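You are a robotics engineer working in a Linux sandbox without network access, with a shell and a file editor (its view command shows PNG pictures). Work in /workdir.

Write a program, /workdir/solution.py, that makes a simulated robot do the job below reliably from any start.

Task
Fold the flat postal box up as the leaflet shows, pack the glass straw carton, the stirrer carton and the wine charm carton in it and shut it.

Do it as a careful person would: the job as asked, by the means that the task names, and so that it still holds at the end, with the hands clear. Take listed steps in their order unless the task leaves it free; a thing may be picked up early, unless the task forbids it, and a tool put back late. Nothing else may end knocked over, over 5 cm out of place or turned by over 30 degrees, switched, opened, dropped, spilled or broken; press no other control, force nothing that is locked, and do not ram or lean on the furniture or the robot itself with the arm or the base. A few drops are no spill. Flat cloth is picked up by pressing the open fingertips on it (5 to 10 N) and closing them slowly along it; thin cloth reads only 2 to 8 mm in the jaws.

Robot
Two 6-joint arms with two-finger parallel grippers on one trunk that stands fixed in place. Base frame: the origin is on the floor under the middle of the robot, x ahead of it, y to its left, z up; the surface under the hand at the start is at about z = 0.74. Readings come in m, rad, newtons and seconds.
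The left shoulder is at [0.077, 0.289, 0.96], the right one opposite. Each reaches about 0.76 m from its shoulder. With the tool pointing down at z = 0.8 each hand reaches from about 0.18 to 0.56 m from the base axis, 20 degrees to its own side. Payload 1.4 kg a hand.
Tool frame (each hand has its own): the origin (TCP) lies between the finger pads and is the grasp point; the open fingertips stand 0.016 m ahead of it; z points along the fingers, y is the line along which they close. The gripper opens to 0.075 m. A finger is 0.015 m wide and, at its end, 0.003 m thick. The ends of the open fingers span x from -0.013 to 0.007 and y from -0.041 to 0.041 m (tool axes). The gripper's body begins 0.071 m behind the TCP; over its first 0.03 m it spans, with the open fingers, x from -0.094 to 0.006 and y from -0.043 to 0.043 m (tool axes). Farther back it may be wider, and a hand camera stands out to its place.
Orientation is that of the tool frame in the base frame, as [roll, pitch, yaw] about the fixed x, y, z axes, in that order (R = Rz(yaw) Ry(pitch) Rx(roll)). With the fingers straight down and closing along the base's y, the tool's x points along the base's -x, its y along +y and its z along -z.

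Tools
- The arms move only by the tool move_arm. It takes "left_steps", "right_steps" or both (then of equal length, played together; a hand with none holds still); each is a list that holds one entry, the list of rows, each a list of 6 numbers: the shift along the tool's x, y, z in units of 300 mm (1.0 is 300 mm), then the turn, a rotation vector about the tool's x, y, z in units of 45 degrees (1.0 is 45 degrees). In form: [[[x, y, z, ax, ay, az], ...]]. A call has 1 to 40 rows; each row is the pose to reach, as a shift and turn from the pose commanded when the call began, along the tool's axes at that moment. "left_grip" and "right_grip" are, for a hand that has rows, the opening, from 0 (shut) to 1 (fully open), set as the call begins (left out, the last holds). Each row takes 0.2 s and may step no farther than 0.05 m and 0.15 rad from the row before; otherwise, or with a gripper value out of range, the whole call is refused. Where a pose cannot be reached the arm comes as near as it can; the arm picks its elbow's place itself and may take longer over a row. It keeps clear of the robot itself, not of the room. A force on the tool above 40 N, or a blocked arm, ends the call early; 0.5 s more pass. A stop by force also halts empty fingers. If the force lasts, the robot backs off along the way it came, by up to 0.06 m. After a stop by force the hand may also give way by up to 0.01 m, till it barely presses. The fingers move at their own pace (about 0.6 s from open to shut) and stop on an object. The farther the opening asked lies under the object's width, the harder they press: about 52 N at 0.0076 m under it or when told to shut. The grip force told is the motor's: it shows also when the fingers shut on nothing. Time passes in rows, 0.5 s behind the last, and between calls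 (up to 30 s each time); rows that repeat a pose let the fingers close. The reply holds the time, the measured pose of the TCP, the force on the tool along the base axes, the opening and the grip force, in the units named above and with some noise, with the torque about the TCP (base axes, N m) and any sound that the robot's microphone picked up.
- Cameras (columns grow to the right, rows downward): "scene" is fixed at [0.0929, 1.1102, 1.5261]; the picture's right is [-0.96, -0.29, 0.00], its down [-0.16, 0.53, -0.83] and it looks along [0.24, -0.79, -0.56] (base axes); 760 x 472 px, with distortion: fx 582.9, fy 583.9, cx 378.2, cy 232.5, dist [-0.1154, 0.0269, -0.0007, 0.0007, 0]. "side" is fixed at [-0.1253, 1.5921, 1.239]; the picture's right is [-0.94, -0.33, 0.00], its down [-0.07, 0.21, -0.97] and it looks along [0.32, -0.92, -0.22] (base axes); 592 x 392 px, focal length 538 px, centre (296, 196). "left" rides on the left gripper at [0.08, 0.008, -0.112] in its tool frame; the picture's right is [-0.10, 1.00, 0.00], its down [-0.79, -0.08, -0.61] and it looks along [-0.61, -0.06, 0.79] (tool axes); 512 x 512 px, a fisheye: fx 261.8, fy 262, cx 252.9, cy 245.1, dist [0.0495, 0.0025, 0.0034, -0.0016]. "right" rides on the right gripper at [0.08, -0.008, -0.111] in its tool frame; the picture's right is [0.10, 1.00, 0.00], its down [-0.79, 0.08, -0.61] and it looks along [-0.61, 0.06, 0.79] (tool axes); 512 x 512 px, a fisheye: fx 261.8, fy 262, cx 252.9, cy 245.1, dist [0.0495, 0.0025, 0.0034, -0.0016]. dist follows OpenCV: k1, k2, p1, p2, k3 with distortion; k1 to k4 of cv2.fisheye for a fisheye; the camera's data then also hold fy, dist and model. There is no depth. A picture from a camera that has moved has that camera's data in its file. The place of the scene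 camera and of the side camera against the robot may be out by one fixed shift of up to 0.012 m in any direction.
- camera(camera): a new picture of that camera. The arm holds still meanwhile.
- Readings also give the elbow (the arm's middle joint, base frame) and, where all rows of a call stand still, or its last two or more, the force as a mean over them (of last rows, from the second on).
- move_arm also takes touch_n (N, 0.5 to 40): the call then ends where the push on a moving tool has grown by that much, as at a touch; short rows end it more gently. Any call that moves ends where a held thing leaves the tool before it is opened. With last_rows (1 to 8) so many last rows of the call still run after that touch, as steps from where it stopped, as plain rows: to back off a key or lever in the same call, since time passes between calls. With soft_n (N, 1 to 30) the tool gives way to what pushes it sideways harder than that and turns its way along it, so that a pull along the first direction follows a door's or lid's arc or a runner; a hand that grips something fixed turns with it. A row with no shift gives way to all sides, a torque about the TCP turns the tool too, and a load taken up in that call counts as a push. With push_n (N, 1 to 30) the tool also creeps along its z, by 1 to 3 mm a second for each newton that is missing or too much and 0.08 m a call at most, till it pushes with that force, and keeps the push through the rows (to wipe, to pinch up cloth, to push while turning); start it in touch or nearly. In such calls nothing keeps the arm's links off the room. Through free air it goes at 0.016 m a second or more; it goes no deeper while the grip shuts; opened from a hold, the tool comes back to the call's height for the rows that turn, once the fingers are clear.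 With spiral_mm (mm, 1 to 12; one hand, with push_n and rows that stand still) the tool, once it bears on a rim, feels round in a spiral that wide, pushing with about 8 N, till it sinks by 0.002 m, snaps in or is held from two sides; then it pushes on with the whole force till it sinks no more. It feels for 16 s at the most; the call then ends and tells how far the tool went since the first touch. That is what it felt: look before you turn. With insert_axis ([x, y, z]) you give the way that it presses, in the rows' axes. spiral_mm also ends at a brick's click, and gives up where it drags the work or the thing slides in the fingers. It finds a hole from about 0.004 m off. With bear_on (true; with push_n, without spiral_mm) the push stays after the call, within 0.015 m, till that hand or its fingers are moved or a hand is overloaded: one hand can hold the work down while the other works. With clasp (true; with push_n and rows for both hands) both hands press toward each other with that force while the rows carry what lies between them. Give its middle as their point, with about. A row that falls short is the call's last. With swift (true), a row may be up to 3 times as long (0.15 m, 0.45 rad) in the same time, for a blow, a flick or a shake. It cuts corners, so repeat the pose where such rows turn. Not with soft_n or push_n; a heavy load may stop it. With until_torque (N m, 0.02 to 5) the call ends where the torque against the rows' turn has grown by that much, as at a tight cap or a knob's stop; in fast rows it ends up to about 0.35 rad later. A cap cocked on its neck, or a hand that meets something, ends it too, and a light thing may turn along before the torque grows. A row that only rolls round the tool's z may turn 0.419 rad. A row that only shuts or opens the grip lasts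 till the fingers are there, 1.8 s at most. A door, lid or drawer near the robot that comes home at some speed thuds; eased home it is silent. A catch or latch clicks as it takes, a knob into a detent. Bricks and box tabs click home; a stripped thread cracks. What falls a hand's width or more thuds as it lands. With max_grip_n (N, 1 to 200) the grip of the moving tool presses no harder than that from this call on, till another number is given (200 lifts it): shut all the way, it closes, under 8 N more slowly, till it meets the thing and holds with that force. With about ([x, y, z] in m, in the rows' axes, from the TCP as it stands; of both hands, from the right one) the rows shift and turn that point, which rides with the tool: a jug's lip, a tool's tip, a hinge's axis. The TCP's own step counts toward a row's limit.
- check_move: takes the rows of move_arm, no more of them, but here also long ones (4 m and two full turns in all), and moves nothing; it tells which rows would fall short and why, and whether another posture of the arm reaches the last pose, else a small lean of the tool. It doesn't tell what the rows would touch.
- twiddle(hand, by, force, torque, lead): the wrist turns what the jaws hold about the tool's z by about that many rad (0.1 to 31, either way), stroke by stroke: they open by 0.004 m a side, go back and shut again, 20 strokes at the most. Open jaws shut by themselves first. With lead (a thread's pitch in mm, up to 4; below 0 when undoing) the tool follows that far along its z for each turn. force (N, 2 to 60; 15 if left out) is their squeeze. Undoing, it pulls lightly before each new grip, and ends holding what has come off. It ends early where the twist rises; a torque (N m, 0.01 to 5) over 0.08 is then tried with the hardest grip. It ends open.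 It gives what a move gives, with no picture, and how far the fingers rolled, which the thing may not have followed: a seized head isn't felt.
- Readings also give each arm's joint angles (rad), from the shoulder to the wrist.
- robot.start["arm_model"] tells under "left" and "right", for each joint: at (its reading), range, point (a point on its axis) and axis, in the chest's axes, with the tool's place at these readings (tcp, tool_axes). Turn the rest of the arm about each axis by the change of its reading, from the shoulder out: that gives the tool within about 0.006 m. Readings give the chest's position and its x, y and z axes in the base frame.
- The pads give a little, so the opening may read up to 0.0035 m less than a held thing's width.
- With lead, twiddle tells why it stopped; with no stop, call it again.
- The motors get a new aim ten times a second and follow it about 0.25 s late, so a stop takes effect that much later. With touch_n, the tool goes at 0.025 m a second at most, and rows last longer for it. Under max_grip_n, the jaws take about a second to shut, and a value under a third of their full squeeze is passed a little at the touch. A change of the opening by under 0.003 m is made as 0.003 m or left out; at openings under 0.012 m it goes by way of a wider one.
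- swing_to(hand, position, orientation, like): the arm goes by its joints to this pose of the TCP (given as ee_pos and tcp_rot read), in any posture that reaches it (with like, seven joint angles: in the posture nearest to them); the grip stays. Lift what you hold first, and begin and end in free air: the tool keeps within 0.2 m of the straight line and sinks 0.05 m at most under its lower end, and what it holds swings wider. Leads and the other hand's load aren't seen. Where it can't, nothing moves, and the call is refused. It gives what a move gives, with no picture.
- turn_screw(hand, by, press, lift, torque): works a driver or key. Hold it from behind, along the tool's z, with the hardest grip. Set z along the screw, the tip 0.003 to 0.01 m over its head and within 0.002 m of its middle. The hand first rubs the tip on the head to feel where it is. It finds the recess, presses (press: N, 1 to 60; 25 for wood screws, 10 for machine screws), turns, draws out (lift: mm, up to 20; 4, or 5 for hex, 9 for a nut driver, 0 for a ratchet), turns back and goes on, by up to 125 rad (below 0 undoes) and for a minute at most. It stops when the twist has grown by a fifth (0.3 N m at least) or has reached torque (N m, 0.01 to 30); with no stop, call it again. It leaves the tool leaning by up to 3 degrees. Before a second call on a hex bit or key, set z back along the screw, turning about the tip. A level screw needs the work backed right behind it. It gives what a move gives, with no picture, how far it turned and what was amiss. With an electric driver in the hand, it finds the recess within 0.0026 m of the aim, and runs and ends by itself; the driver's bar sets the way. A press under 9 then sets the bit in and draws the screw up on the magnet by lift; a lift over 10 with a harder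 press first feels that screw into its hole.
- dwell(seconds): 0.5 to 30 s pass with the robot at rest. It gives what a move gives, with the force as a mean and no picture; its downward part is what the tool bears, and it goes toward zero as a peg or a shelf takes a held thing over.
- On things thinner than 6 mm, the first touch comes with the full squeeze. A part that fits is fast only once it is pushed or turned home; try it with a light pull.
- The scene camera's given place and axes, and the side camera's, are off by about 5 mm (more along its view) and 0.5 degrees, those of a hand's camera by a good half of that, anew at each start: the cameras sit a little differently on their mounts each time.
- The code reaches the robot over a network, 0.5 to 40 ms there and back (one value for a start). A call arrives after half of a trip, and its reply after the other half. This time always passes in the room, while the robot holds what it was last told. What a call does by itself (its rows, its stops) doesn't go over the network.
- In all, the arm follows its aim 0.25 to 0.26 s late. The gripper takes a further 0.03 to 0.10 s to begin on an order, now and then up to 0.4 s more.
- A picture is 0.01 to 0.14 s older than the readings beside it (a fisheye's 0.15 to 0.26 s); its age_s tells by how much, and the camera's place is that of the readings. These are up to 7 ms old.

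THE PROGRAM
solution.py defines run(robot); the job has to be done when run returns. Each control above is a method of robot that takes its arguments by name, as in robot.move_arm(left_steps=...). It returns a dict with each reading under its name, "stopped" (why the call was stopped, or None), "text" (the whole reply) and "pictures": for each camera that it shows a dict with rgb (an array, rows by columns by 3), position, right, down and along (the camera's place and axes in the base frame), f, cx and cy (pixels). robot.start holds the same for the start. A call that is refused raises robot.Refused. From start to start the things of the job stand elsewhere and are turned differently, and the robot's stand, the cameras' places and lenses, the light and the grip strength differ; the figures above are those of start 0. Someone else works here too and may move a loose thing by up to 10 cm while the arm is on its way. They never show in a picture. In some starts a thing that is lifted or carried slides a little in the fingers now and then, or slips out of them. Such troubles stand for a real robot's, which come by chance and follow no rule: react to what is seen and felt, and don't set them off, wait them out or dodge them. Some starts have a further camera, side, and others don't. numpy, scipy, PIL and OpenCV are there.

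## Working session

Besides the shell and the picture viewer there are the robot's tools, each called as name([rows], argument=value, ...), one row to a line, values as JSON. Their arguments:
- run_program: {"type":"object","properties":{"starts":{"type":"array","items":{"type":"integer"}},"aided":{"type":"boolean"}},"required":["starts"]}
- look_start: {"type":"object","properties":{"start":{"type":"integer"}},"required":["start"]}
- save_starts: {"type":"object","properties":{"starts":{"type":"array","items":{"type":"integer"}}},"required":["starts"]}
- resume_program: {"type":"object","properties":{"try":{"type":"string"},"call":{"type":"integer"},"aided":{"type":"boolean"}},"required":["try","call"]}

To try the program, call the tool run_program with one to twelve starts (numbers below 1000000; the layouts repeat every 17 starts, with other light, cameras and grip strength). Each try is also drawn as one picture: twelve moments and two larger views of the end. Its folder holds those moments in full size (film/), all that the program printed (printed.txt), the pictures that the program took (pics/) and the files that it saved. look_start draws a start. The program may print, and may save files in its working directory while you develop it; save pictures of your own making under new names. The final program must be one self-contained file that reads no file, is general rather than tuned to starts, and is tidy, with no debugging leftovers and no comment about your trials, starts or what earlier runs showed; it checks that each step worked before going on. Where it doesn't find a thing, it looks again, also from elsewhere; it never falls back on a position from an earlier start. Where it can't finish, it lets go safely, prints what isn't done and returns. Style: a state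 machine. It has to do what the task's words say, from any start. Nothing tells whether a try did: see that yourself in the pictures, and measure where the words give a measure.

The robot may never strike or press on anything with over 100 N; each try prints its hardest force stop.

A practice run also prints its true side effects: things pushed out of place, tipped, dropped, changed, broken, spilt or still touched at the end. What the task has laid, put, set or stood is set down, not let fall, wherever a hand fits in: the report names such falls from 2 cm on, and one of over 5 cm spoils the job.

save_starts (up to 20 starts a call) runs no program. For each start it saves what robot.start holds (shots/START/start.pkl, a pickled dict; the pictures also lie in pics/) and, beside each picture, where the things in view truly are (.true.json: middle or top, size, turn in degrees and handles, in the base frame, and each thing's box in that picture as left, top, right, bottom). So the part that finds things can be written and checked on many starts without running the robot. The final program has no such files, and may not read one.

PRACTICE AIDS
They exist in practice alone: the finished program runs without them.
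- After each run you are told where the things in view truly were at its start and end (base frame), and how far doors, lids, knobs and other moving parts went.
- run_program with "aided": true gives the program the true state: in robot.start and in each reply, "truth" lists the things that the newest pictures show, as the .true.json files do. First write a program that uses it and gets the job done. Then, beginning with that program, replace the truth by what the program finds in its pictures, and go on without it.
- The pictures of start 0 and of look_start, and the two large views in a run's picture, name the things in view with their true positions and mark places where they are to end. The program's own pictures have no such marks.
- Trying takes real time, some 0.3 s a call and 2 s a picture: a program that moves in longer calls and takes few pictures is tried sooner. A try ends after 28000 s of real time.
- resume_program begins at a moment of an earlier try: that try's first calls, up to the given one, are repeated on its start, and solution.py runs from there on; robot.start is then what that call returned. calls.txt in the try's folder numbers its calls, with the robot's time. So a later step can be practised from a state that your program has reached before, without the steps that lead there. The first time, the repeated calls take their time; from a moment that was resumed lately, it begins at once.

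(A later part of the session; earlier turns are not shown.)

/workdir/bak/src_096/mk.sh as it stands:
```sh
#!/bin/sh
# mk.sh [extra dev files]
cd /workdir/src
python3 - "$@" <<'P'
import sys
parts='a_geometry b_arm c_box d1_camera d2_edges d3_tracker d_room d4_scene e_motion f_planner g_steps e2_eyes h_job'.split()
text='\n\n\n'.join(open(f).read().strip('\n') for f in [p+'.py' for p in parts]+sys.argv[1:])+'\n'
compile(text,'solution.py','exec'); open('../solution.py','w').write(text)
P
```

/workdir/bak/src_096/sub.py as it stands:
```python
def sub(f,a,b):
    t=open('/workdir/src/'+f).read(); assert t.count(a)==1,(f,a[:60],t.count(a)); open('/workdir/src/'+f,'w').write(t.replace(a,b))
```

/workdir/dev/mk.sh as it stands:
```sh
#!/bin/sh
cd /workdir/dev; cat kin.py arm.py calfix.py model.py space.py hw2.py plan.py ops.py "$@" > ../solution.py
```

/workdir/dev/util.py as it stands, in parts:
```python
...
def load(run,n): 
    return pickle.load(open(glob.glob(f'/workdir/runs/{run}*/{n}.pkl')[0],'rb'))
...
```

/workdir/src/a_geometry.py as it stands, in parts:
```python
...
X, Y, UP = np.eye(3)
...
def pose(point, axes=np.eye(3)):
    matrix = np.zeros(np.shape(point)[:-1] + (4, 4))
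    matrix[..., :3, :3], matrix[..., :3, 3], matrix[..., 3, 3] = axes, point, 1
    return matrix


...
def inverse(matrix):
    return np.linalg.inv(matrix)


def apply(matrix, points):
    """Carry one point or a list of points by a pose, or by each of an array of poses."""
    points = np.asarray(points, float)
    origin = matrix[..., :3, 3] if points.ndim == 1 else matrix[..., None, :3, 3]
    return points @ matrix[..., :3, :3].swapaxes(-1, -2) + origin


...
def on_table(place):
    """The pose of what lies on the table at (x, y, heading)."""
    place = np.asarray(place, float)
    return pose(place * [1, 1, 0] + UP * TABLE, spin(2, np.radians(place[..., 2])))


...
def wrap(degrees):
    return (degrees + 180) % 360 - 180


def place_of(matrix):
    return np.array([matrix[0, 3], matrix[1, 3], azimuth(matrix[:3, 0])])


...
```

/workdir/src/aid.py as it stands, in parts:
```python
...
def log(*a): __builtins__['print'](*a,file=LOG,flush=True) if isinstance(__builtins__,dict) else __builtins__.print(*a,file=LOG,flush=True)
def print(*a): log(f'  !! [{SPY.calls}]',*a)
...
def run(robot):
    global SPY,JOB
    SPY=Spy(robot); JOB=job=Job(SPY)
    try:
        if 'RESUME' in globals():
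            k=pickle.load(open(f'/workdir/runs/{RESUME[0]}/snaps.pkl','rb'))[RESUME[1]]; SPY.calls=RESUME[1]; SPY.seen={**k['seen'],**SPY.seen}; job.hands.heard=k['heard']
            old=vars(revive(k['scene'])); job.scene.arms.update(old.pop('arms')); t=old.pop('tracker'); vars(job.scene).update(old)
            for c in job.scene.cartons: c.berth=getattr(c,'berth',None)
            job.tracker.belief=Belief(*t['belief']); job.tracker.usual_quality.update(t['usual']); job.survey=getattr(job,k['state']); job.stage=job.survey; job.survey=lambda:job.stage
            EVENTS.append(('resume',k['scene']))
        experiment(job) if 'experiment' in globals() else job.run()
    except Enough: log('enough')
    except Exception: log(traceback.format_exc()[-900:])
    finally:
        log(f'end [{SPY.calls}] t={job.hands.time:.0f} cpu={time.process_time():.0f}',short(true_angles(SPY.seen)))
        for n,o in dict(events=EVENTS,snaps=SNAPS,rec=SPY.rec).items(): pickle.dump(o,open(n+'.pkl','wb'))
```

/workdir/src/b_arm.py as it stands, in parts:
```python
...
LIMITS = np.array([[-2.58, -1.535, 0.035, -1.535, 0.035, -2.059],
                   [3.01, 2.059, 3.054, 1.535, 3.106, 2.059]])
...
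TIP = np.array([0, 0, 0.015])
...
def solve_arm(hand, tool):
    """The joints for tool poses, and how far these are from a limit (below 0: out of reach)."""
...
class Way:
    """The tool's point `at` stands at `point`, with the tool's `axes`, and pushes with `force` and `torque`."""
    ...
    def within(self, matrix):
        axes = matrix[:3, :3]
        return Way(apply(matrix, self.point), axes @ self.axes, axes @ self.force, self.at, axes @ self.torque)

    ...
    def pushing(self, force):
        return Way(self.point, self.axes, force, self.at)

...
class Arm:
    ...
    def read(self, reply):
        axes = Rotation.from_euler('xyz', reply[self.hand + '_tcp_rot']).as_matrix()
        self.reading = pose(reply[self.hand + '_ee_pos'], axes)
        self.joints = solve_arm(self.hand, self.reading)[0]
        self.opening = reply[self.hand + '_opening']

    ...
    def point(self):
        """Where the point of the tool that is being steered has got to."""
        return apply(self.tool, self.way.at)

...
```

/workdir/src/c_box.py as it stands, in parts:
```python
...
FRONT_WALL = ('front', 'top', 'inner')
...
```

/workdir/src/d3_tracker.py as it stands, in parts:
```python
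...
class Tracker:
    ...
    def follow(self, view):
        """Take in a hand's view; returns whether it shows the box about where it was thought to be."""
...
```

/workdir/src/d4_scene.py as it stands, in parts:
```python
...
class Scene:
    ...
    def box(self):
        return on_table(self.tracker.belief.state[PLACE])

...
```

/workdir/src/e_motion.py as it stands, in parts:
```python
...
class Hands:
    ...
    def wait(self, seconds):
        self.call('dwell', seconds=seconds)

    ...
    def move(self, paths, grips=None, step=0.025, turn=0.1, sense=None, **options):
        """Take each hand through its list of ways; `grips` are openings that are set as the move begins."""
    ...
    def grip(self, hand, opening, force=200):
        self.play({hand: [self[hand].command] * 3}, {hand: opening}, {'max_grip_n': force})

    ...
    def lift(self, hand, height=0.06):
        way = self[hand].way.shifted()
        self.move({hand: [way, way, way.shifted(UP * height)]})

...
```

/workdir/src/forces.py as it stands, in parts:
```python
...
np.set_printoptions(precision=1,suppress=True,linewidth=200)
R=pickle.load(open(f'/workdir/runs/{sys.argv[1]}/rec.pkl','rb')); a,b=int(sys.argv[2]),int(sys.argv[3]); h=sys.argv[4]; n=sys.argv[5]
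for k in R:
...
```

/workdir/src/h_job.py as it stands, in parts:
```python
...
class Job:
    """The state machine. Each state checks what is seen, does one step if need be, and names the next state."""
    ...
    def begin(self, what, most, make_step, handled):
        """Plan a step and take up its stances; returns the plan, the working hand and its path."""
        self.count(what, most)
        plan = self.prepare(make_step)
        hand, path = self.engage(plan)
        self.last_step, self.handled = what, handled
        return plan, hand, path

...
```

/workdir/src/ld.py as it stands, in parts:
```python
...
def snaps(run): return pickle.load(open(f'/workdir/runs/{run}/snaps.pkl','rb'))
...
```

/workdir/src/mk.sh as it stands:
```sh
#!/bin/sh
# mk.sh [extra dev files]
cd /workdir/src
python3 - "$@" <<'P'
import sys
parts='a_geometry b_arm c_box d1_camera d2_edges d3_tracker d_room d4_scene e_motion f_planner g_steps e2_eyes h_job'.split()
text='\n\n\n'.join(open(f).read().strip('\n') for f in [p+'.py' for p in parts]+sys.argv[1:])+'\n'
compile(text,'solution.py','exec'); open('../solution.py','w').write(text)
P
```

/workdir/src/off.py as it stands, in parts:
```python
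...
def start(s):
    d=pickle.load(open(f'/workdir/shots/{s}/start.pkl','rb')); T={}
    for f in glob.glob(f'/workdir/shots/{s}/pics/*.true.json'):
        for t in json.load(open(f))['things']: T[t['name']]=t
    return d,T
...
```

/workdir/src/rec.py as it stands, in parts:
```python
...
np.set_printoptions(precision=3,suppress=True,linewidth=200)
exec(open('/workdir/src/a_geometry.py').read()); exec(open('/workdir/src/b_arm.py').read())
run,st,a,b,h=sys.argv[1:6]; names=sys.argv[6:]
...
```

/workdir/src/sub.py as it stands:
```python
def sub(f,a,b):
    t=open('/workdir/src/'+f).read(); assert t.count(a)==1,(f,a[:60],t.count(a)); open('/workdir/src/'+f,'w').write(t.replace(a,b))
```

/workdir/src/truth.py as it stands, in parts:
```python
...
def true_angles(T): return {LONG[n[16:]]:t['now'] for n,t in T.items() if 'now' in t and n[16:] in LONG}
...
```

```bash
cd /workdir; cat > src/tr.py <<'E'
# tr.py run from to [angles,..] : per-call trace in the true box frame
import sys,pickle,numpy as np
exec(open('/workdir/src/a_geometry.py').read()); exec(open('/workdir/src/b_arm.py').read())
np.set_printoptions(precision=1,suppress=True,linewidth=200)
R=pickle.load(open(f'/workdir/runs/{sys.argv[1]}/rec.pkl','rb')); a,b=int(sys.argv[2]),int(sys.argv[3])
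names=(sys.argv[4] if len(sys.argv)>4 else 'front,top,inner').split(','); hands=sys.argv[5:] or ['left','right']
place=None; last={}
for k,n in zip(R,R[1:]):
    if k['place'] is not None: place=k['place']
    if not a<=k['call']<=b: continue
    B=inverse(k['box']); s=f"{k['call']} {k['name'][:2]} "+' '.join(f"{k['angles'].get(x,np.nan):.0f}" for x in names)
    d=apply(B,on_table(place)[:3,3])*1e3; s+=f" box({d[0]:.1f},{d[1]:.1f},{wrap(place[2]-place_of(k['box'])[2]):.1f})"
    for h in hands:
        w=k['ways'][h]; p=apply(B,w['point'])*1e3
        if h in last and np.allclose(last[h],np.r_[w['point'],w['force'],k['r'][h+'_opening']],atol=2e-4): continue
        last[h]=np.r_[w['point'],w['force'],k['r'][h+'_opening']]
        rd=pose(k['r'][h+'_ee_pos'],Rotation.from_euler('xyz',k['r'][h+'_tcp_rot']).as_matrix())
        e=B[:3,:3]@(n['points'][h]-w['point'])*1e3 if np.allclose(n['ways'][h]['at'],w['at']) else np.full(3,np.nan)
        s+=f" | {h[0]} {p} e{e} F{B[:3,:3]@w['force']} o{k['r'][h+'_opening']*1e3:.1f}"
    print(s.replace('  ',' ').replace('  ',' '),k['r'].get('heard',''))
E
python3 src/tr.py 101_start8 500 566 front,top,inner | cut -c1-190
```

```text
500 mo 91 44 12 box(-0.4,-4.6,-0.1) | l [54.3 0.5 1. ] e[1.9 0.5 4.5] F[ 0. 0. -15.] o0.0 | r [-50.7 -5.6 84.4] e[ 8.3 6.8 -0. ] F[ 3.3 -0. -5.6] o65.6 
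501 mo 90 67 13 box(-0.4,-4.6,-0.1) | r [-41.8 -6.3 70.9] e[nan nan nan] F[ 1.4 -0. -6.4] o65.8 
502 mo 88 92 23 box(-0.4,-4.6,-0.1) | r [-36.5 -6.7 60.4] e[ -4.7 6.7 -15. ] F[-0.5 -0. -6.5] o59.8 
503 mo 87 93 19 box(-0.4,-4.6,-0.1) | r [-29. -6.7 68.9] e[-11.6 8.2 -20.9] F[-0.5 0. -6.5] o59.8 
504 mo 87 93 18 box(-0.4,-4.6,-0.1) | r [-22. -7.8 75.5] e[-18. 9.4 -26.4] F[-0.5 0. -6.5] o59.8 
505 mo 86 93 17 box(-0.4,-4.6,-0.1) | r [-15.4 -8. 81.4] e[-24.3 9.5 -31. ] F[-0.5 0. -6.5] o59.6 
506 mo 90 93 17 box(-0.4,-4.6,-0.1) | r [-9.1 -8. 82.5] e[nan nan nan] F[-0.5 0. -6.5] o59.6 
507 mo 86 93 17 box(-0.4,-4.6,-0.1) | r [-31.1 -8. 72.5] e[nan nan nan] F[ 1. 0. -6.2] o50.6 
508 mo 90 93 16 box(-0.4,-4.6,-0.1) | r [-33.1 -8. 59.9] e[ -0.1 10.4 -14.4] F[ 3.4 -0. -5.4] o46.9 
509 mo 90 96 16 box(-0.4,-4.6,-0.1) | r [-33.1 -8. 53.5] e[ -0.1 10.4 -10. ] F[ 3.4 -0. -5.4] o46.9 
510 mo 90 97 17 box(-0.4,-4.6,-0.1) | r [-33.1 -8. 48.6] e[nan nan nan] F[ 3.4 -0. -5.4] o46.9 
511 mo 90 98 23 box(-0.4,-4.6,-0.1) | r [-35.6 -8. 33.2] e[-0.1 10.2 2.1] F[ 4.3 -0. -4.5] o43.3 
512 mo 90 98 26 box(-0.5,-4.8,-0.1) | r [-35.6 -8. 25.6] e[0.3 9.4 6.5] F[ 4.3 -0. -4.5] o43.6 
513 mo 90 99 30 box(-0.5,-4.8,-0.1) | r [-35.6 -8. 20.3] e[nan nan nan] F[ 4.3 -0. -4.5] o43.3 
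514 mo 90 98 38 box(-2.0,-4.5,-0.1) | r [-38.1 -8. 6.5] e[-5.5 5.9 20.8] F[ 3.9 -0. -4. ] o40.5 
515 mo 90 98 44 box(-1.1,-4.8,-0.1) | r [-38.1 -8. 6.5] e[-1.2 5.3 11.4] F[ 3.9 -0. -4. ] o40.0 
516 mo 90 98 45 box(-1.1,-4.8,-0.1) | r [-38.1 -6.1 3.4] e[nan nan nan] F[ 3.9 -0. -4. ] o40.5 
517 mo 90 98 45 box(-1.5,-6.0,0.1) | r [-78.1 0. 3. ] e[-2.4 -5.4 4.9] F[ 0. 0. -5.] o40.0 
518 mo 90 98 45 box(-1.9,-4.9,-0.1) 
519 mo 90 98 45 box(-1.9,-4.9,-0.1) | l [54.3 0.5 31. ] e[ 4. 1.9 -3.5] F[0. 0. 0.] o0.0 
520 mo 89 90 66 box(4.5,-6.4,0.1) | r [-78.1 0. 3. ] e[ 4.5 -5.2 4.7] F[ 0. 0. -5.] o30.4 
521 mo 89 90 65 box(5.4,-7.3,0.1) 
522 mo 89 91 65 box(5.4,-7.1,-0.1) | r [-78.1 0. 3. ] e[nan nan nan] F[ 0. 0. -5.] o30.1 
523 mo 89 72 102 box(9.8,-7.1,-0.1) | r [-78.1 0. 3. ] e[ 8.4 -6.7 4.6] F[ 0. 0. -5.] o19.6 
524 mo 89 72 102 box(9.9,-6.7,0.1) 
525 mo 90 70 105 box(8.9,-6.3,-0.1) | r [-78.1 0. 3. ] e[ 9.3 -4.5 2.6] F[ 0. 0. -5.] o13.0 
526 mo 90 70 107 box(8.9,-6.3,-0.1) | r [-78.1 0. 3. ] e[ 8.4 -4.8 2.8] F[ 0. 0. -5.] o11.4 
527 mo 90 70 108 box(8.9,-6.3,-0.1) | r [-78.1 0. 3. ] e[ 7.8 -4.5 2.3] F[ 0. 0. -5.] o10.1 
528 dw 90 70 109 box(8.9,-6.3,-0.1) 
529 mo 90 73 107 box(7.7,-5.8,-0.0) | r [-70.6 -4.5 7.5] e[-1.6 0.6 0.7] F[0. 0. 0.] o8.8 
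530 mo 90 70 108 box(6.9,-6.0,-0.1) | r [-70.6 -4.5 7.5] e[-1.5 0.6 0.6] F[0. 0. 0.] o15.6 
531 mo 90 70 108 box(6.9,-6.0,-0.1) | r [-70.6 -4.5 7.5] e[-0.4 2.1 0.1] F[0. 0. 0.] o49.7 
532 mo 90 70 108 box(6.9,-6.0,-0.1) | r [-70.6 -4.5 92.5] e[nan nan nan] F[0. 0. 0.] o49.7 
533 mo 90 70 108 box(1.9,-6.0,-0.1) | r [-96.7 36.2 119.4] e[-2.7 2.4 -4.5] F[0. 0. 0.] o74.8 
534 sw 90 70 108 box(1.9,-6.0,-0.1) 
535 dw 90 70 108 box(1.9,-6.0,-0.1) 
537 mo 90 70 108 box(0.6,-4.7,-0.1) | r [-84.5 12.4 127. ] e[-0.2 0.6 0.2] F[0. 0. 0.] o74.8 
538 dw 90 70 108 box(0.6,-4.7,-0.1) 
540 mo 90 70 108 box(0.6,-4.6,-0.1) | r [-404.8 63.9 290. ] e[ 0.9 1.5 -1. ] F[0. 0. 0.] o74.8 
541 mo 90 70 108 box(0.6,-4.6,-0.1) | l [-73.2 0. 116. ] e[-3.2 0.3 -0.7] F[0. 0. 0.] o0.0 
542 sw 90 70 108 box(0.6,-4.6,-0.1) 
543 dw 90 70 108 box(0.6,-4.6,-0.1) 
545 mo 90 70 108 box(-0.2,-4.8,-0.2) | l [-73.2 0. 56. ] e[-0.3 1.4 1.5] F[ 0. 0. -18.] o0.0 
546 dw 90 70 108 box(-0.2,-4.8,-0.2) 
547 mo 90 70 108 box(-0.2,-4.8,-0.2) | l [-73.2 0. 116. ] e[ 2.2 -1.1 -2.2] F[0. 0. 0.] o0.0 
548 mo 90 70 108 box(-0.2,-4.8,-0.2) | l [-92. 0.7 127. ] e[-0.2 -0. -1.2] F[0. 0. 0.] o75.0 
549 dw 90 70 108 box(-0.2,-4.8,-0.2) 
551 mo 90 70 108 box(-0.3,-5.9,-0.1) | l [-107.4 57.2 104.6] e[ 1.4 1. -0.5] F[0. 0. 0.] o75.0 
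552 dw 90 70 108 box(-0.3,-5.9,-0.1) 
554 mo 90 70 108 box(-0.2,-5.5,-0.1) | l [-107.3 57.5 104.6] e[0.2 2.4 2.2] F[0. 0. 0.] o0.0 
555 mo 90 70 108 box(-0.2,-5.5,-0.1) | l [-73.2 0. 116. ] e[ 0.7 0.1 -0.5] F[0. 0. 0.] o0.0 
556 dw 90 70 108 box(-0.2,-5.5,-0.1) 
558 mo 90 70 107 box(-0.1,-5.7,-0.0) | l [-73.2 0. 56. ] e[-0.1 0.5 1. ] F[ 0. 0. -18.] o0.0 
559 dw 90 70 107 box(-0.1,-5.7,-0.0) 
560 mo 90 70 107 box(-0.1,-5.7,-0.0) | l [-73.2 0. 116. ] e[ 1.9 -1.4 -2.2] F[0. 0. 0.] o0.0 
561 mo 90 70 107 box(-0.1,-5.7,-0.0) | l [-92. 0.7 127. ] e[ 0. 1.3 -2.2] F[0. 0. 0.] o75.0 
562 dw 90 70 107 box(-0.1,-5.7,-0.0) 
564 mo 90 70 107 box(-0.5,-6.0,-0.0) | l [-107.5 57.2 104.6] e[ 0.7 0.4 -2. ] F[0. 0. 0.] o75.0 
565 dw 90 70 107 box(-0.5,-6.0,-0.0) 
```

```bash
cd /workdir; python3 src/tr.py 101_start5 497 538 front,top,inner | cut -c1-190
```

```text
497 mo 87 93 21 box(-2.1,1.5,-0.1) | l [55.3 0.4 1. ] e[-0.6 -0.3 3.5] F[ 0. 0. -15.] o0.0 | r [-34.4 -4.2 54.8] e[-5.7 4.7 -8.9] F[-0.5 0. -6.5] o59.8 
498 mo 87 94 20 box(-2.1,1.5,-0.1) | r [-27.8 -4.5 62.9] e[-11.7 5.1 -16.4] F[-0.5 0. -6.5] o59.8 
499 mo 89 95 16 box(-2.1,1.5,-0.1) | r [-21.5 -5. 70.6] e[-15.1 6.8 -23.7] F[-0.5 0. -6.5] o59.8 
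500 mo 88 94 15 box(-2.1,1.5,-0.1) | r [-17.3 -6.2 78. ] e[nan nan nan] F[-0.5 0. -6.5] o59.8 
501 mo 86 93 14 box(-2.1,1.5,-0.1) | r [-31.1 -7.8 72.5] e[nan nan nan] F[ 1. 0. -6.2] o50.7 
502 mo 90 93 14 box(-2.1,1.5,-0.1) | r [-33.1 -8. 58.9] e[ 0.3 10.7 -11.7] F[ 3.4 -0. -5.4] o46.9 
503 mo 90 96 14 box(-2.1,1.5,-0.1) | r [-33.1 -8. 51.3] e[ 0.2 11. -6.4] F[ 3.4 -0. -5.4] o46.9 
504 mo 90 98 16 box(-2.1,1.5,-0.1) | r [-33.1 -8. 45.4] e[nan nan nan] F[ 3.4 -0. -5.4] o46.9 
505 mo 90 99 24 box(-2.9,1.8,-0.3) | r [-35.6 -8. 30.2] e[-2.8 9.8 6.5] F[ 4.3 -0. -4.5] o41.5 
506 mo 90 99 25 box(-2.1,1.5,-0.1) 
507 mo 90 99 29 box(-1.9,1.5,-0.3) | r [-35.6 -8. 22.9] e[ 0.1 10.4 8.5] F[ 4.3 -0. -4.5] o41.5 
508 mo 90 99 34 box(-1.9,1.5,-0.3) | r [-35.6 -8. 18. ] e[nan nan nan] F[ 4.3 -0. -4.5] o41.1 
509 mo 90 98 44 box(-4.3,1.6,-0.1) | r [-38.1 -8. 5.2] e[-4.5 6. 13.9] F[ 3.9 -0. -4. ] o38.8 
510 mo 90 98 46 box(-3.5,1.6,-0.1) | r [-38.1 -8. 5.2] e[nan nan nan] F[ 3.9 -0. -4. ] o39.4 
511 mo 90 98 46 box(-3.5,1.6,-0.1) | r [-78.1 0. 3. ] e[-2.5 -2. 3. ] F[ 0. 0. -5.] o38.8 
512 mo 90 98 46 box(-3.5,1.6,-0.1) | l [55.3 0.4 31. ] e[ 0.9 1.9 -3.1] F[0. 0. 0.] o0.0 
513 mo 90 98 58 box(0.7,0.4,-0.1) | r [-78.1 0. 3. ] e[ 3.2 -3.6 4.1] F[ 0. 0. -5.] o29.6 
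514 mo 90 98 59 box(0.1,1.1,-0.5) 
515 mo 89 82 84 box(2.9,0.7,-0.1) | r [-78.1 0. 3. ] e[nan nan nan] F[ 0. 0. -5.] o21.1 
516 mo 89 71 103 box(5.1,0.6,-0.3) | r [-78.1 0. 3. ] e[ 8.1 -2.2 3.4] F[ 0. 0. -5.] o13.9 
517 mo 90 70 105 box(5.1,0.6,-0.3) | r [-78.1 0. 3. ] e[ 7.3 -3. 2.9] F[ 0. 0. -5.] o12.9 
518 mo 90 70 108 box(5.1,1.0,-0.5) | r [-78.1 0. 3. ] e[ 6.8 -1.8 3.4] F[ 0. 0. -5.] o10.2 
519 dw 90 70 109 box(5.1,1.0,-0.5) | r [-78.1 0. 3. ] e[ 3.2 -4. 2.4] F[ 0. 0. -5.] o9.9 
520 mo 90 70 109 box(6.6,4.2,-0.1) | r [-72.2 -2. 8. ] e[1. 1.4 0.3] F[0. 0. 0.] o9.9 
521 mo 90 77 102 box(6.4,4.2,-0.3) | r [-72.2 -2. 8. ] e[1.4 2.2 0.4] F[0. 0. 0.] o16.0 
522 mo 90 77 102 box(6.4,4.2,-0.3) | r [-72.2 -2. 8. ] e[ 2. 3.2 -0.2] F[0. 0. 0.] o50.0 
523 mo 90 77 102 box(6.4,4.2,-0.3) | r [-72.2 -2. 93. ] e[nan nan nan] F[0. 0. 0.] o50.0 
524 mo 90 77 102 box(1.4,4.2,-0.3) | r [-97. 36. 119.4] e[-2.3 0.5 -3.7] F[0. 0. 0.] o74.8 
525 sw 90 77 102 box(1.4,4.2,-0.3) 
526 dw 90 77 102 box(1.4,4.2,-0.3) 
528 mo 90 77 102 box(-2.1,1.6,-0.5) | r [-84.5 12.4 127. ] e[ 0.3 -0.8 -0.3] F[0. 0. 0.] o74.8 
529 dw 90 77 102 box(-2.1,1.6,-0.5) 
531 mo 90 77 102 box(-2.0,2.2,-0.6) | r [-411.4 59.3 290. ] e[-1.4 -5.6 1.3] F[0. 0. 0.] o74.8 
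532 mo 90 77 102 box(-2.0,2.2,-0.6) | l [-73.2 0. 116. ] e[-2.3 0.3 -0.7] F[0. 0. 0.] o0.0 
533 sw 90 77 102 box(-2.0,2.2,-0.6) 
534 dw 90 77 102 box(-2.0,2.2,-0.6) 
536 mo 90 86 93 box(-2.4,2.4,-0.6) | l [-73.2 0. 56. ] e[-1.5 3. -0.8] F[ 0. 0. -18.] o0.0 click, click
537 dw 90 87 92 box(-2.4,2.4,-0.6) 
538 mo 90 87 92 box(-2.2,2.4,-0.4) | l [-73.2 0. 116. ] e[ 0.3 0.8 -2.1] F[0. 0. 0.] o0.0 
```

```bash
cd /workdir/src; python3 - <<'E'
from sub import sub
sub('aid.py',"""            k=pickle.load(open(f'/workdir/runs/{RESUME[0]}/snaps.pkl','rb'))[RESUME[1]]; SPY.calls=RESUME[1];""",
"""            def when(r): return abs([k['time'] for k in pickle.load(open(f'/workdir/runs/{r[0]}/rec.pkl','rb')) if k['call']<=r[1]][-1]-robot.start['time'])
            R=min(RESUME,key=when) if isinstance(RESUME,list) else RESUME; log('resume',R)
            k=pickle.load(open(f'/workdir/runs/{R[0]}/snaps.pkl','rb'))[R[1]]; SPY.calls=R[1];""")
E
grep -n "rolling" ../runs/101_start11/log.txt ../runs/095_*/log.txt; for r in 101_start11 101_start9 095_start0 095_start13 095_start104; do python3 - $r <<'E'
import sys,pickle
R=pickle.load(open(f'/workdir/runs/{sys.argv[1]}/rec.pkl','rb'))
i=[n for n,k in enumerate(R) if k['angles'].get('inner',0)>100][0]
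print(sys.argv[1],[(round(k['angles']['top']),round(k['angles']['inner']),round(k['r']['right_opening']*1e3,1),round(k['r']['right_grasp_force'])) for k in R[i:i+8] if 'top' in k['angles']])
E
done
```

```text
../runs/101_start11/log.txt:39:[483] t=933 cpu=41 rolling the front wall
../runs/095_start0/log.txt:41:[486] t=926 cpu=48 rolling the front wall
../runs/095_start104/log.txt:39:[466] t=903 cpu=46 rolling the front wall
../runs/095_start13/log.txt:41:[492] t=951 cpu=46 rolling the front wall
101_start11 [(71, 104, 13.3, 15), (70, 105, 12.8, 17), (70, 109, 10.3, 27), (73, 108, 9.0, 27), (73, 107, 8.8, 26), (77, 102, 15.8, 0), (77, 102, 49.9, 0), (77, 102, 49.9, 0)]
101_start9 [(70, 104, 13.3, 14), (70, 108, 10.9, 19), (70, 109, 9.9, 27), (74, 107, 8.7, 35), (74, 106, 8.7, 34), (77, 102, 15.8, 0), (77, 102, 49.6, 0), (77, 102, 49.6, 0)]
095_start0 [(71, 102, 14.1, 16), (70, 108, 11.1, 16), (74, 106, 8.8, 26), (74, 106, 8.7, 30), (75, 106, 8.7, 31), (78, 101, 15.7, 0), (78, 101, 49.7, 0), (78, 101, 49.7, 0)]
095_start13 [(70, 105, 12.9, 13), (70, 108, 10.9, 16), (70, 109, 9.9, 26), (72, 108, 8.8, 28), (73, 107, 8.8, 27), (77, 102, 16.0, 0), (77, 102, 50.0, 0), (77, 102, 50.0, 0)]
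095_start104 [(71, 103, 14.1, 26), (70, 105, 12.5, 20), (70, 108, 10.3, 26), (70, 109, 9.9, 30), (73, 107, 8.7, 30), (77, 102, 16.0, 0), (77, 102, 49.8, 0), (77, 102, 49.8, 0)]
```

```bash
cd /workdir/src; cat > x.py <<'E'
RESUME=[('101_start8',479),('101_start5',473)]
UNTIL='fold_wings'
def T(label=''):
    a=true_angles(SPY.now); h=JOB.hands; r=SPY.last; arm=h['right']; B=inverse(JOB.scene.box)
    log(label,' '.join(f"{a.get(n,np.nan):.1f}" for n in FRONT_WALL),f"o{arm.opening*1e3:.1f} g{r['right_grasp_force']:.0f}",np.round(apply(B,arm.point)*1e3,1),'boxz %.1f'%(SPY.seen['flat postal box']['centre'][2]*1e3-741),r.get('heard',''))
def roll_front(self):
        plan, hand, path = self.begin('rolling the front wall', 4, rolling, ['front', 'top'])
        hands = self.hands
        for stop in path['near'] + path['work']:
            hands.move({hand: [stop.way]}, {hand: stop.opening}, step=0.008)
        hands.follow(hand, path['roll'], lambda stop: (0 if stop.way.torque.any() else 0.025, 0.008, 0.025), 0.005)
        last, box = path['roll'][-1].way.within(inverse(self.scene.box)), self.scene.box

        def astride(opening):
            at = TIP - Y * np.sign(last.axes[0, 1]) * opening / 2
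            return Way([-0.0781, last.point[1], 0.009], last.axes, at=at).within(box)

        hands.move({hand: [astride(0.04)]}, step=0.005); T('astride')
        hands.lift(plan.holder.hand, 0.03)
        for opening in (0.03, 0.02, 0.012):
            hands.move({hand: [astride(opening)]}, {hand: opening}, step=0.005); T(opening)
        hands.grip(hand, 0, 25); T('25')
        way = Way(hands[hand].point, hands[hand].way.axes, at=hands[hand].way.at)
        hands.move({hand: [way]}); T('unload')
        hands.grip(hand, 0, 32); T('32')
        hands.wait(2); T('wait')
        hands.move({hand: [way.pushing(-UP * 16)]}); T('press')
        for force in (22, 15, 10, 6):
            hands.grip(hand, 0, force); T(force)
        hands.grip(hand, 0.016); T('open')
        hands.move({hand: [way]}); T('unpress')
        hands.grip(hand, 0.05)
        hands.lift(hand, 0.085); T('up')
        raise Enough
Job.roll_front=roll_front
E
./mk.sh truth.py aid.py x.py
```

```text
(no output)
```

resume_program(try="101_start8", call=479, aided=true)

```text
start 8: the program ran to its end; ended at 988 s after 57 calls; force stops 0; side effects: none; picture: runs/102_start8/film.png
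truly, at the start (base frame, m): flat postal box middle [0.482, 0.202, 0.741], turned -23.0 degrees; glass straw carton middle [0.349, -0.181, 0.753], turned 88.0 degrees; flat postal box inside top [0.483, 0.204, 0.743], turned -23.0 degrees; stirrer carton middle [0.424, -0.187, 0.753], turned 85.0 degrees; wine charm carton middle [0.497, -0.194, 0.754], turned 82.0 degrees; flat postal box left front ear middle [0.324, 0.158, 0.741], turned to -0.0 degrees (shut 90.0, open 0.0); white order tray middle [0.424, -0.187, 0.746], turned 85.0 degrees; flat postal box wall top middle [0.43, 0.08, 0.741], turned to -0.0 degrees (shut 90.0, open 0.0); flat postal box inner wall middle [0.418, 0.053, 0.741], turned to 0.0 degrees (shut 90.0, open 0.0); flat postal box front wall middle [0.442, 0.107, 0.741], turned to -0.0 degrees (shut 90.0, open 0.0); flat postal box left side middle [0.364, 0.253, 0.741], turned to 0.0 degrees (shut 90.0, open 0.0); flat postal box left back ear middle [0.405, 0.347, 0.741], turned to 0.0 degrees (shut 90.0, open 0.0); flat postal box right front ear middle [0.56, 0.058, 0.741], turned to -0.0 degrees (shut 90.0, open 0.0); flat postal box back wall middle [0.523, 0.297, 0.741], turned to -0.0 degrees (shut 90.0, open 0.0); flat postal box right side middle [0.6, 0.152, 0.741], turned to 0.0 degrees (shut 90.0, open 0.0); flat postal box left lid wing middle [0.455, 0.436, 0.741], turned to 0.0 degrees (shut 90.0, open 0.0)
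truly, at the end (base frame, m): flat postal box middle [0.414, 0.181, 0.741], turned 3.0 degrees; glass straw carton middle [0.349, -0.181, 0.753], turned 88.0 degrees; flat postal box inside top [0.414, 0.183, 0.743], turned 3.0 degrees; stirrer carton middle [0.424, -0.187, 0.753], turned 85.0 degrees; wine charm carton middle [0.497, -0.194, 0.754], turned 82.0 degrees; flat postal box wall top middle [0.418, 0.108, 0.795], turned to 77.6 degrees (shut 90.0, open 0.0); flat postal box back wall middle [0.409, 0.284, 0.742], turned to 0.1 degrees (shut 90.0, open 0.0); flat postal box right back ear middle [0.482, 0.256, 0.767], turned to 95.2 degrees (shut 90.0, open 0.0); flat postal box inner wall middle [0.418, 0.112, 0.77], turned to 101.4 degrees (shut 90.0, open 0.0); flat postal box front wall middle [0.418, 0.105, 0.768], turned to 89.6 degrees (shut 90.0, open 0.0); flat postal box left back ear middle [0.339, 0.248, 0.768], turned to 95.2 degrees (shut 90.0, open 0.0); flat postal box left front ear middle [0.347, 0.104, 0.768], turned to 89.6 degrees (shut 90.0, open 0.0); flat postal box right front ear middle [0.49, 0.112, 0.767], turned to 89.6 degrees (shut 90.0, open 0.0); flat postal box right side middle [0.515, 0.187, 0.768], turned to 91.4 degrees (shut 90.0, open 0.0); flat postal box left side middle [0.313, 0.176, 0.768], turned to 90.8 degrees (shut 90.0, open 0.0); flat postal box lid middle [0.403, 0.382, 0.742], turned to -0.1 degrees (shut 90.0, open 0.0)
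truly, parts that move: flat postal box left front ear turns from 90 (shut) to 0 (open) degrees: -0 at the start, -51 to 160.6 on the way, 89.6 at the end; flat postal box wall top turns from 90 (shut) to 0 (open) degrees: -0 at the start, -0.4 to 98.8 on the way, 77.6 at the end; flat postal box inner wall turns from 90 (shut) to 0 (open) degrees: 0 at the start, -0.1 to 109.2 on the way, 101.4 at the end; flat postal box front wall turns from 90 (shut) to 0 (open) degrees: -0 at the start, -2.6 to 90.6 on the way, 89.6 at the end; flat postal box left side turns from 90 (shut) to 0 (open) degrees: 0 at the start, 0 to 154.1 on the way, 90.8 at the end; flat postal box left back ear turns from 90 (shut) to 0 (open) degrees: 0 at the start, -51.4 to 161.5 on the way, 95.2 at the end; flat postal box right front ear turns from 90 (shut) to 0 (open) degrees: -0 at the start, -73.6 to 161.6 on the way, 89.6 at the end; flat postal box back wall turns from 90 (shut) to 0 (open) degrees: -0 at the start, -2.4 to 1.3 on the way, 0.1 at the end
```

```bash
cd /workdir; cat $(ls -d runs/* | tail -1)/log.txt
```

```text
resume ('101_start8', 479)
[479] t=912 cpu=1 rolling the front wall
   [513] stopped: stopped in row 2 (right hand): the held thing left the tool; the commanded pose is now the measured one
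   [516] stopped: stopped in row 3 (right hand): the held thing left the tool; the commanded pose is now the measured one
astride 90.5 97.9 46.6 o38.7 g3 [-80.7  -4.2  10.5] boxz 0.0 
   [520] stopped: stopped in row 1 (right hand): the held thing left the tool; the commanded pose is now the measured one
0.03 90.3 98.0 59.0 o29.3 g2 [-76.   -1.2   8.9] boxz 1.0 
0.02 88.8 85.4 79.5 o21.8 g16 [-70.9  -2.6  10.3] boxz 1.0 
0.012 89.5 70.5 104.5 o12.5 g25 [-69.7  -3.9  12.1] boxz 2.0 
25 89.6 70.1 105.4 o12.1 g22 [-70.1  -3.9  12. ] boxz 2.0 
unload 89.7 70.0 107.2 o10.8 g22 [-68.7  -4.7  13.5] boxz 3.0 
32 89.8 69.7 108.5 o9.9 g30 [-68.4  -4.   13.2] boxz 3.0 
wait 89.9 69.5 109.2 o9.7 g28 [-68.6  -3.9  12.9] boxz 3.0 
press 89.9 72.6 107.6 o8.8 g29 [-69.8  -0.6   7.1] boxz 1.0 
22 89.9 72.7 107.5 o8.8 g29 [-69.8  -0.6   7.2] boxz 1.0 
15 89.9 72.7 107.5 o8.8 g29 [-69.8  -0.6   7.2] boxz 1.0 
10 89.9 72.8 107.4 o8.8 g29 [-69.7  -0.6   7.3] boxz 1.0 
6 89.9 72.8 107.4 o8.8 g29 [-69.7  -0.6   7.3] boxz 1.0 
open 89.6 77.0 102.1 o15.6 g1 [-70.8   0.9   5.1] boxz 0.0 
unpress 89.6 77.6 101.4 o15.6 g0 [-67.8  -4.1  11.8] boxz 0.0 
up 89.6 77.6 101.4 o49.7 g0 [-71.5  -1.7  91.9] boxz 0.0 
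enough
end [536] t=988 cpu=2 ear_lf=90 top=78 inner=101 front=90 side_l=91 ear_lb=95 ear_rf=90 side_r=91 ear_rb=95
```

```bash
cd /workdir; python3 - <<'E'
import pickle,numpy as np
np.set_printoptions(precision=4,suppress=True,linewidth=200)
R=pickle.load(open('runs/101_start5/rec.pkl','rb'))
for k in R:
    if 838<=k['call']<=866:
        c=k['cartons'].get('stirrer carton')
        print(k['call'],k['name'],k['ways']['right']['point'],k['r']['right_opening'],k['r']['right_grasp_force'],c and (c['centre'],c['yaw'],c['tilt']))
S=pickle.load(open('runs/101_start5/snaps.pkl','rb'))
for n in (40,801,819,849,856,874):
    print(n,[c[2]['size'] for c in S[n]['scene'][2]['cartons']])
E
grep -c "out of reac" runs/101*/log.txt; grep "out of reac" runs/101*/log.txt | cut -c1-170
```

```text
838 move_arm [ 0.37 -0.23  1.03] 0.0476 0.1 ([0.318, -0.137, 0.753], 86.0, 0)
839 move_arm [ 0.3342 -0.1561  0.827 ] 0.0476 0.0 ([0.318, -0.137, 0.753], 86.0, 0)
840 dwell [ 0.3342 -0.1561  0.827 ] 0.0476 0.1 ([0.318, -0.137, 0.753], 86.0, 0)
842 move_arm [ 0.3218 -0.1362  0.759 ] 0.0476 0.0 ([0.263, -0.135, 0.753], 86.0, 0)
843 move_arm [ 0.3218 -0.1362  0.747 ] 0.0476 0.0 ([0.263, -0.135, 0.753], 86.0, 0)
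844 move_arm [ 0.3218 -0.1362  0.747 ] 0.0 0.0 ([0.263, -0.135, 0.753], 86.0, 0)
845 move_arm [ 0.3194 -0.1308  0.7503] 0.0 0.1 ([0.263, -0.135, 0.753], 86.0, 0)
846 move_arm [ 0.3183 -0.1532  0.8315] 0.0 0.0 ([0.263, -0.135, 0.753], 86.0, 0)
847 move_arm [ 0.3183 -0.1532  0.8315] 0.0 0.1 ([0.263, -0.135, 0.753], 86.0, 0)
848 dwell [ 0.3183 -0.1532  0.8315] 0.0 0.0 ([0.263, -0.135, 0.753], 86.0, 0)
850 move_arm [ 0.3183 -0.1532  0.8315] 0.0 0.1 ([0.263, -0.135, 0.753], 86.0, 0)
851 move_arm [ 0.3218 -0.1362  0.827 ] 0.0581 0.1 ([0.263, -0.135, 0.753], 86.0, 0)
852 dwell [ 0.3218 -0.1362  0.827 ] 0.0581 0.1 ([0.263, -0.135, 0.753], 86.0, 0)
854 move_arm [ 0.3218 -0.1362  0.827 ] 0.0581 0.0 ([0.263, -0.135, 0.753], 86.0, 0)
855 dwell [ 0.3218 -0.1362  0.827 ] 0.0581 0.0 ([0.263, -0.135, 0.753], 86.0, 0)
857 move_arm [ 0.3218 -0.1362  0.827 ] 0.0581 0.2 ([0.263, -0.135, 0.753], 86.0, 0)
858 move_arm [ 0.2655 -0.1351  0.827 ] 0.0581 0.0 ([0.263, -0.135, 0.753], 86.0, 0)
859 dwell [ 0.2655 -0.1351  0.827 ] 0.0581 0.0 ([0.263, -0.135, 0.753], 86.0, 0)
861 move_arm [ 0.2661 -0.1342  0.759 ] 0.0581 0.1 ([0.263, -0.135, 0.753], 86.0, 0)
862 move_arm [ 0.2661 -0.1342  0.747 ] 0.0581 0.0 ([0.263, -0.135, 0.753], 86.0, 0)
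863 move_arm [ 0.2661 -0.1342  0.747 ] 0.0337 19.8 ([0.26, -0.135, 0.753], 86.0, 0)
864 move_arm [ 0.2661 -0.1342  0.827 ] 0.0337 19.1 ([0.261, -0.134, 0.833], 86.0, 0)
865 move_arm [0.4342 0.1444 0.826 ] 0.0337 20.1 ([0.426, 0.141, 0.837], 82.0, 1)
866 dwell [0.4342 0.1444 0.826 ] 0.0337 19.2 ([0.426, 0.141, 0.837], 82.0, 1)
40 [array([0.125, 0.04 , 0.019]), array([0.115, 0.034, 0.018]), array([0.075, 0.045, 0.02 ])]
801 [array([0.125, 0.04 , 0.019]), array([0.115, 0.034, 0.018]), array([0.075, 0.045, 0.02 ])]
819 [array([0.125, 0.04 , 0.019]), array([0.115, 0.034, 0.018]), array([0.075, 0.045, 0.02 ])]
849 [array([0.125, 0.04 , 0.019]), array([0.115, 0.034, 0.018]), array([0.075, 0.045, 0.02 ])]
856 [array([0.125, 0.04 , 0.019]), array([0.115, 0.034, 0.018]), array([0.075, 0.045, 0.02 ])]
874 [array([0.125, 0.04 , 0.019]), array([0.115, 0.034, 0.018]), array([0.075, 0.045, 0.02 ])]
runs/101_start11/log.txt:0
runs/101_start5/log.txt:0
runs/101_start8/log.txt:2
runs/101_start9/log.txt:4
runs/101_start8/log.txt:   [857] right hand out of reac: row 1 (row 1: the arm can't take that pose from this posture; short by 0.0 m and 0.07 rad)
runs/101_start8/log.txt:   [899] right hand out of reac: row 1 (row 1: the arm can't take that pose from this posture; short by 0.0 m and 0.052 rad)
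runs/101_start9/log.txt:   [471] right hand out of reac: row 11 (row 11: the arm would meet the robot's body; short by 0.009 m and 0.035 rad)
runs/101_start9/log.txt:   [952] right hand out of reac: row 1 (row 1: the arm can't take that pose from this posture; short by 0.0 m and 0.07 rad)
runs/101_start9/log.txt:   [991] right hand out of reac: row 1 (row 1: the arm can't take that pose from this posture; short by 0.0 m and 0.07 rad)
runs/101_start9/log.txt:   [1011] right hand out of reac: row 1 (row 1: the arm can't take that pose from this posture; short by 0.0 m and 0.052 rad)
```

```bash
cd /workdir; python3 - <<'E'
import pickle,numpy as np
exec(open('/workdir/src/a_geometry.py').read()); exec(open('/workdir/src/b_arm.py').read())
np.set_printoptions(precision=3,suppress=True,linewidth=200)
R=pickle.load(open('runs/101_start9/rec.pkl','rb'))
for k in R:
    if 947<=k['call']<=957 or 1007<=k['call']<=1015:
        w=k['ways']['right']; W=Way(w['point'],w['axes'],at=w['at'])
        print(k['call'],k['name'],w['point'],solve_arm('right',W.tool)[0],np.array(k['r']['right_joint angles']),k['r']['right_opening'],[v for n,v in k['r'].items() if 'reac' in n])
print(LIMITS)
E
```

```text
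947 move_arm [0.408 0.155 0.826] [ 0.863  0.958  1.023  0.639  1.272 -0.474] [ 0.873  0.935  0.     1.054  0.6    1.264 -0.443] 0.0397 []
948 dwell [0.408 0.155 0.826] [ 0.863  0.958  1.023  0.639  1.272 -0.474] [ 0.873  0.935  0.     1.052  0.6    1.264 -0.44 ] 0.0397 []
950 move_arm [0.407 0.148 0.754] [ 0.857  1.034  1.176  0.414  1.267 -0.483] [ 0.871  1.009  0.     1.206  0.375  1.26  -0.443] 0.0397 []
951 move_arm [0.407 0.148 0.746] [ 0.857  1.049  1.181  0.394  1.267 -0.483] [ 0.871  1.025  0.     1.216  0.353  1.26  -0.445] 0.0397 []
952 move_arm [0.407 0.148 0.746] [ 0.857  1.049  1.181  0.394  1.267 -0.483] [ 0.871  1.023  0.     1.216  0.349  1.26  -0.445] 0.0446 ["row 1 (row 1: the arm can't take that pose from this posture; short by 0.0 m and 0.07 rad)"]
953 move_arm [0.407 0.148 0.746] [ 0.857  1.049  1.181  0.394  1.267 -0.483] [ 0.871  1.023  0.     1.216  0.349  1.26  -0.445] 0.0446 []
954 move_arm [0.407 0.148 0.826] [ 0.857  0.931  1.074  0.619  1.267 -0.483] [ 0.864  0.831  0.     1.276  0.424  1.251 -0.45 ] 0.0446 []
955 move_arm [0.376 0.113 0.895] [ 0.971  0.699  1.195  0.83   1.54  -0.855] [ 0.984  0.578  0.     1.415  0.628  1.531 -0.822] 0.0747 []
956 swing_to [0.376 0.113 0.895] [ 0.971  0.699  1.195  0.83   1.54  -0.855] [ 0.983  0.642  0.     1.239  0.778  1.531 -0.824] 0.0747 []
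957 dwell [0.376 0.113 0.895] [ 0.971  0.699  1.195  0.83   1.54  -0.855] [ 0.983  0.648  0.     1.232  0.791  1.531 -0.827] 0.0747 []
1007 dwell [0.328 0.157 0.826] [ 1.02   0.907  1.07   0.775  1.411 -0.37 ] [ 1.037  0.873  0.     1.105  0.726  1.401 -0.33 ] 0.044 []
1009 move_arm [0.328 0.153 0.754] [ 1.017  0.987  1.218  0.549  1.41  -0.373] [ 1.038  0.958  0.     1.244  0.501  1.401 -0.33 ] 0.044 []
1010 move_arm [0.328 0.153 0.746] [ 1.017  1.001  1.224  0.528  1.41  -0.373] [ 1.038  0.983  0.     1.248  0.489  1.405 -0.33 ] 0.044 []
1011 move_arm [0.328 0.153 0.746] [ 1.017  1.001  1.224  0.528  1.41  -0.373] [ 1.038  0.979  0.     1.248  0.485  1.403 -0.33 ] 0.0502 ["row 1 (row 1: the arm can't take that pose from this posture; short by 0.0 m and 0.052 rad)"]
1012 move_arm [0.328 0.153 0.746] [ 1.017  1.001  1.224  0.528  1.41  -0.373] [ 1.038  0.979  0.     1.248  0.485  1.403 -0.33 ] 0.0502 []
1013 move_arm [0.328 0.153 0.826] [ 1.017  0.89   1.102  0.761  1.41  -0.373] [ 1.028  0.787  0.     1.29   0.588  1.401 -0.335] 0.0502 []
1014 move_arm [0.346 0.086 0.895] [ 0.924  0.593  1.347  0.785  1.521 -0.113] [ 0.92   0.494  0.     1.517  0.634  1.491 -0.087] 0.075 []
1015 swing_to [0.346 0.086 0.895] [ 0.924  0.593  1.347  0.785  1.521 -0.113] [ 0.923  0.541  0.     1.377  0.749  1.506 -0.082] 0.075 []
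[[-2.58  -1.535  0.035 -1.535  0.035 -2.059]
 [ 3.01   2.059  3.054  1.535  3.106  2.059]]
```

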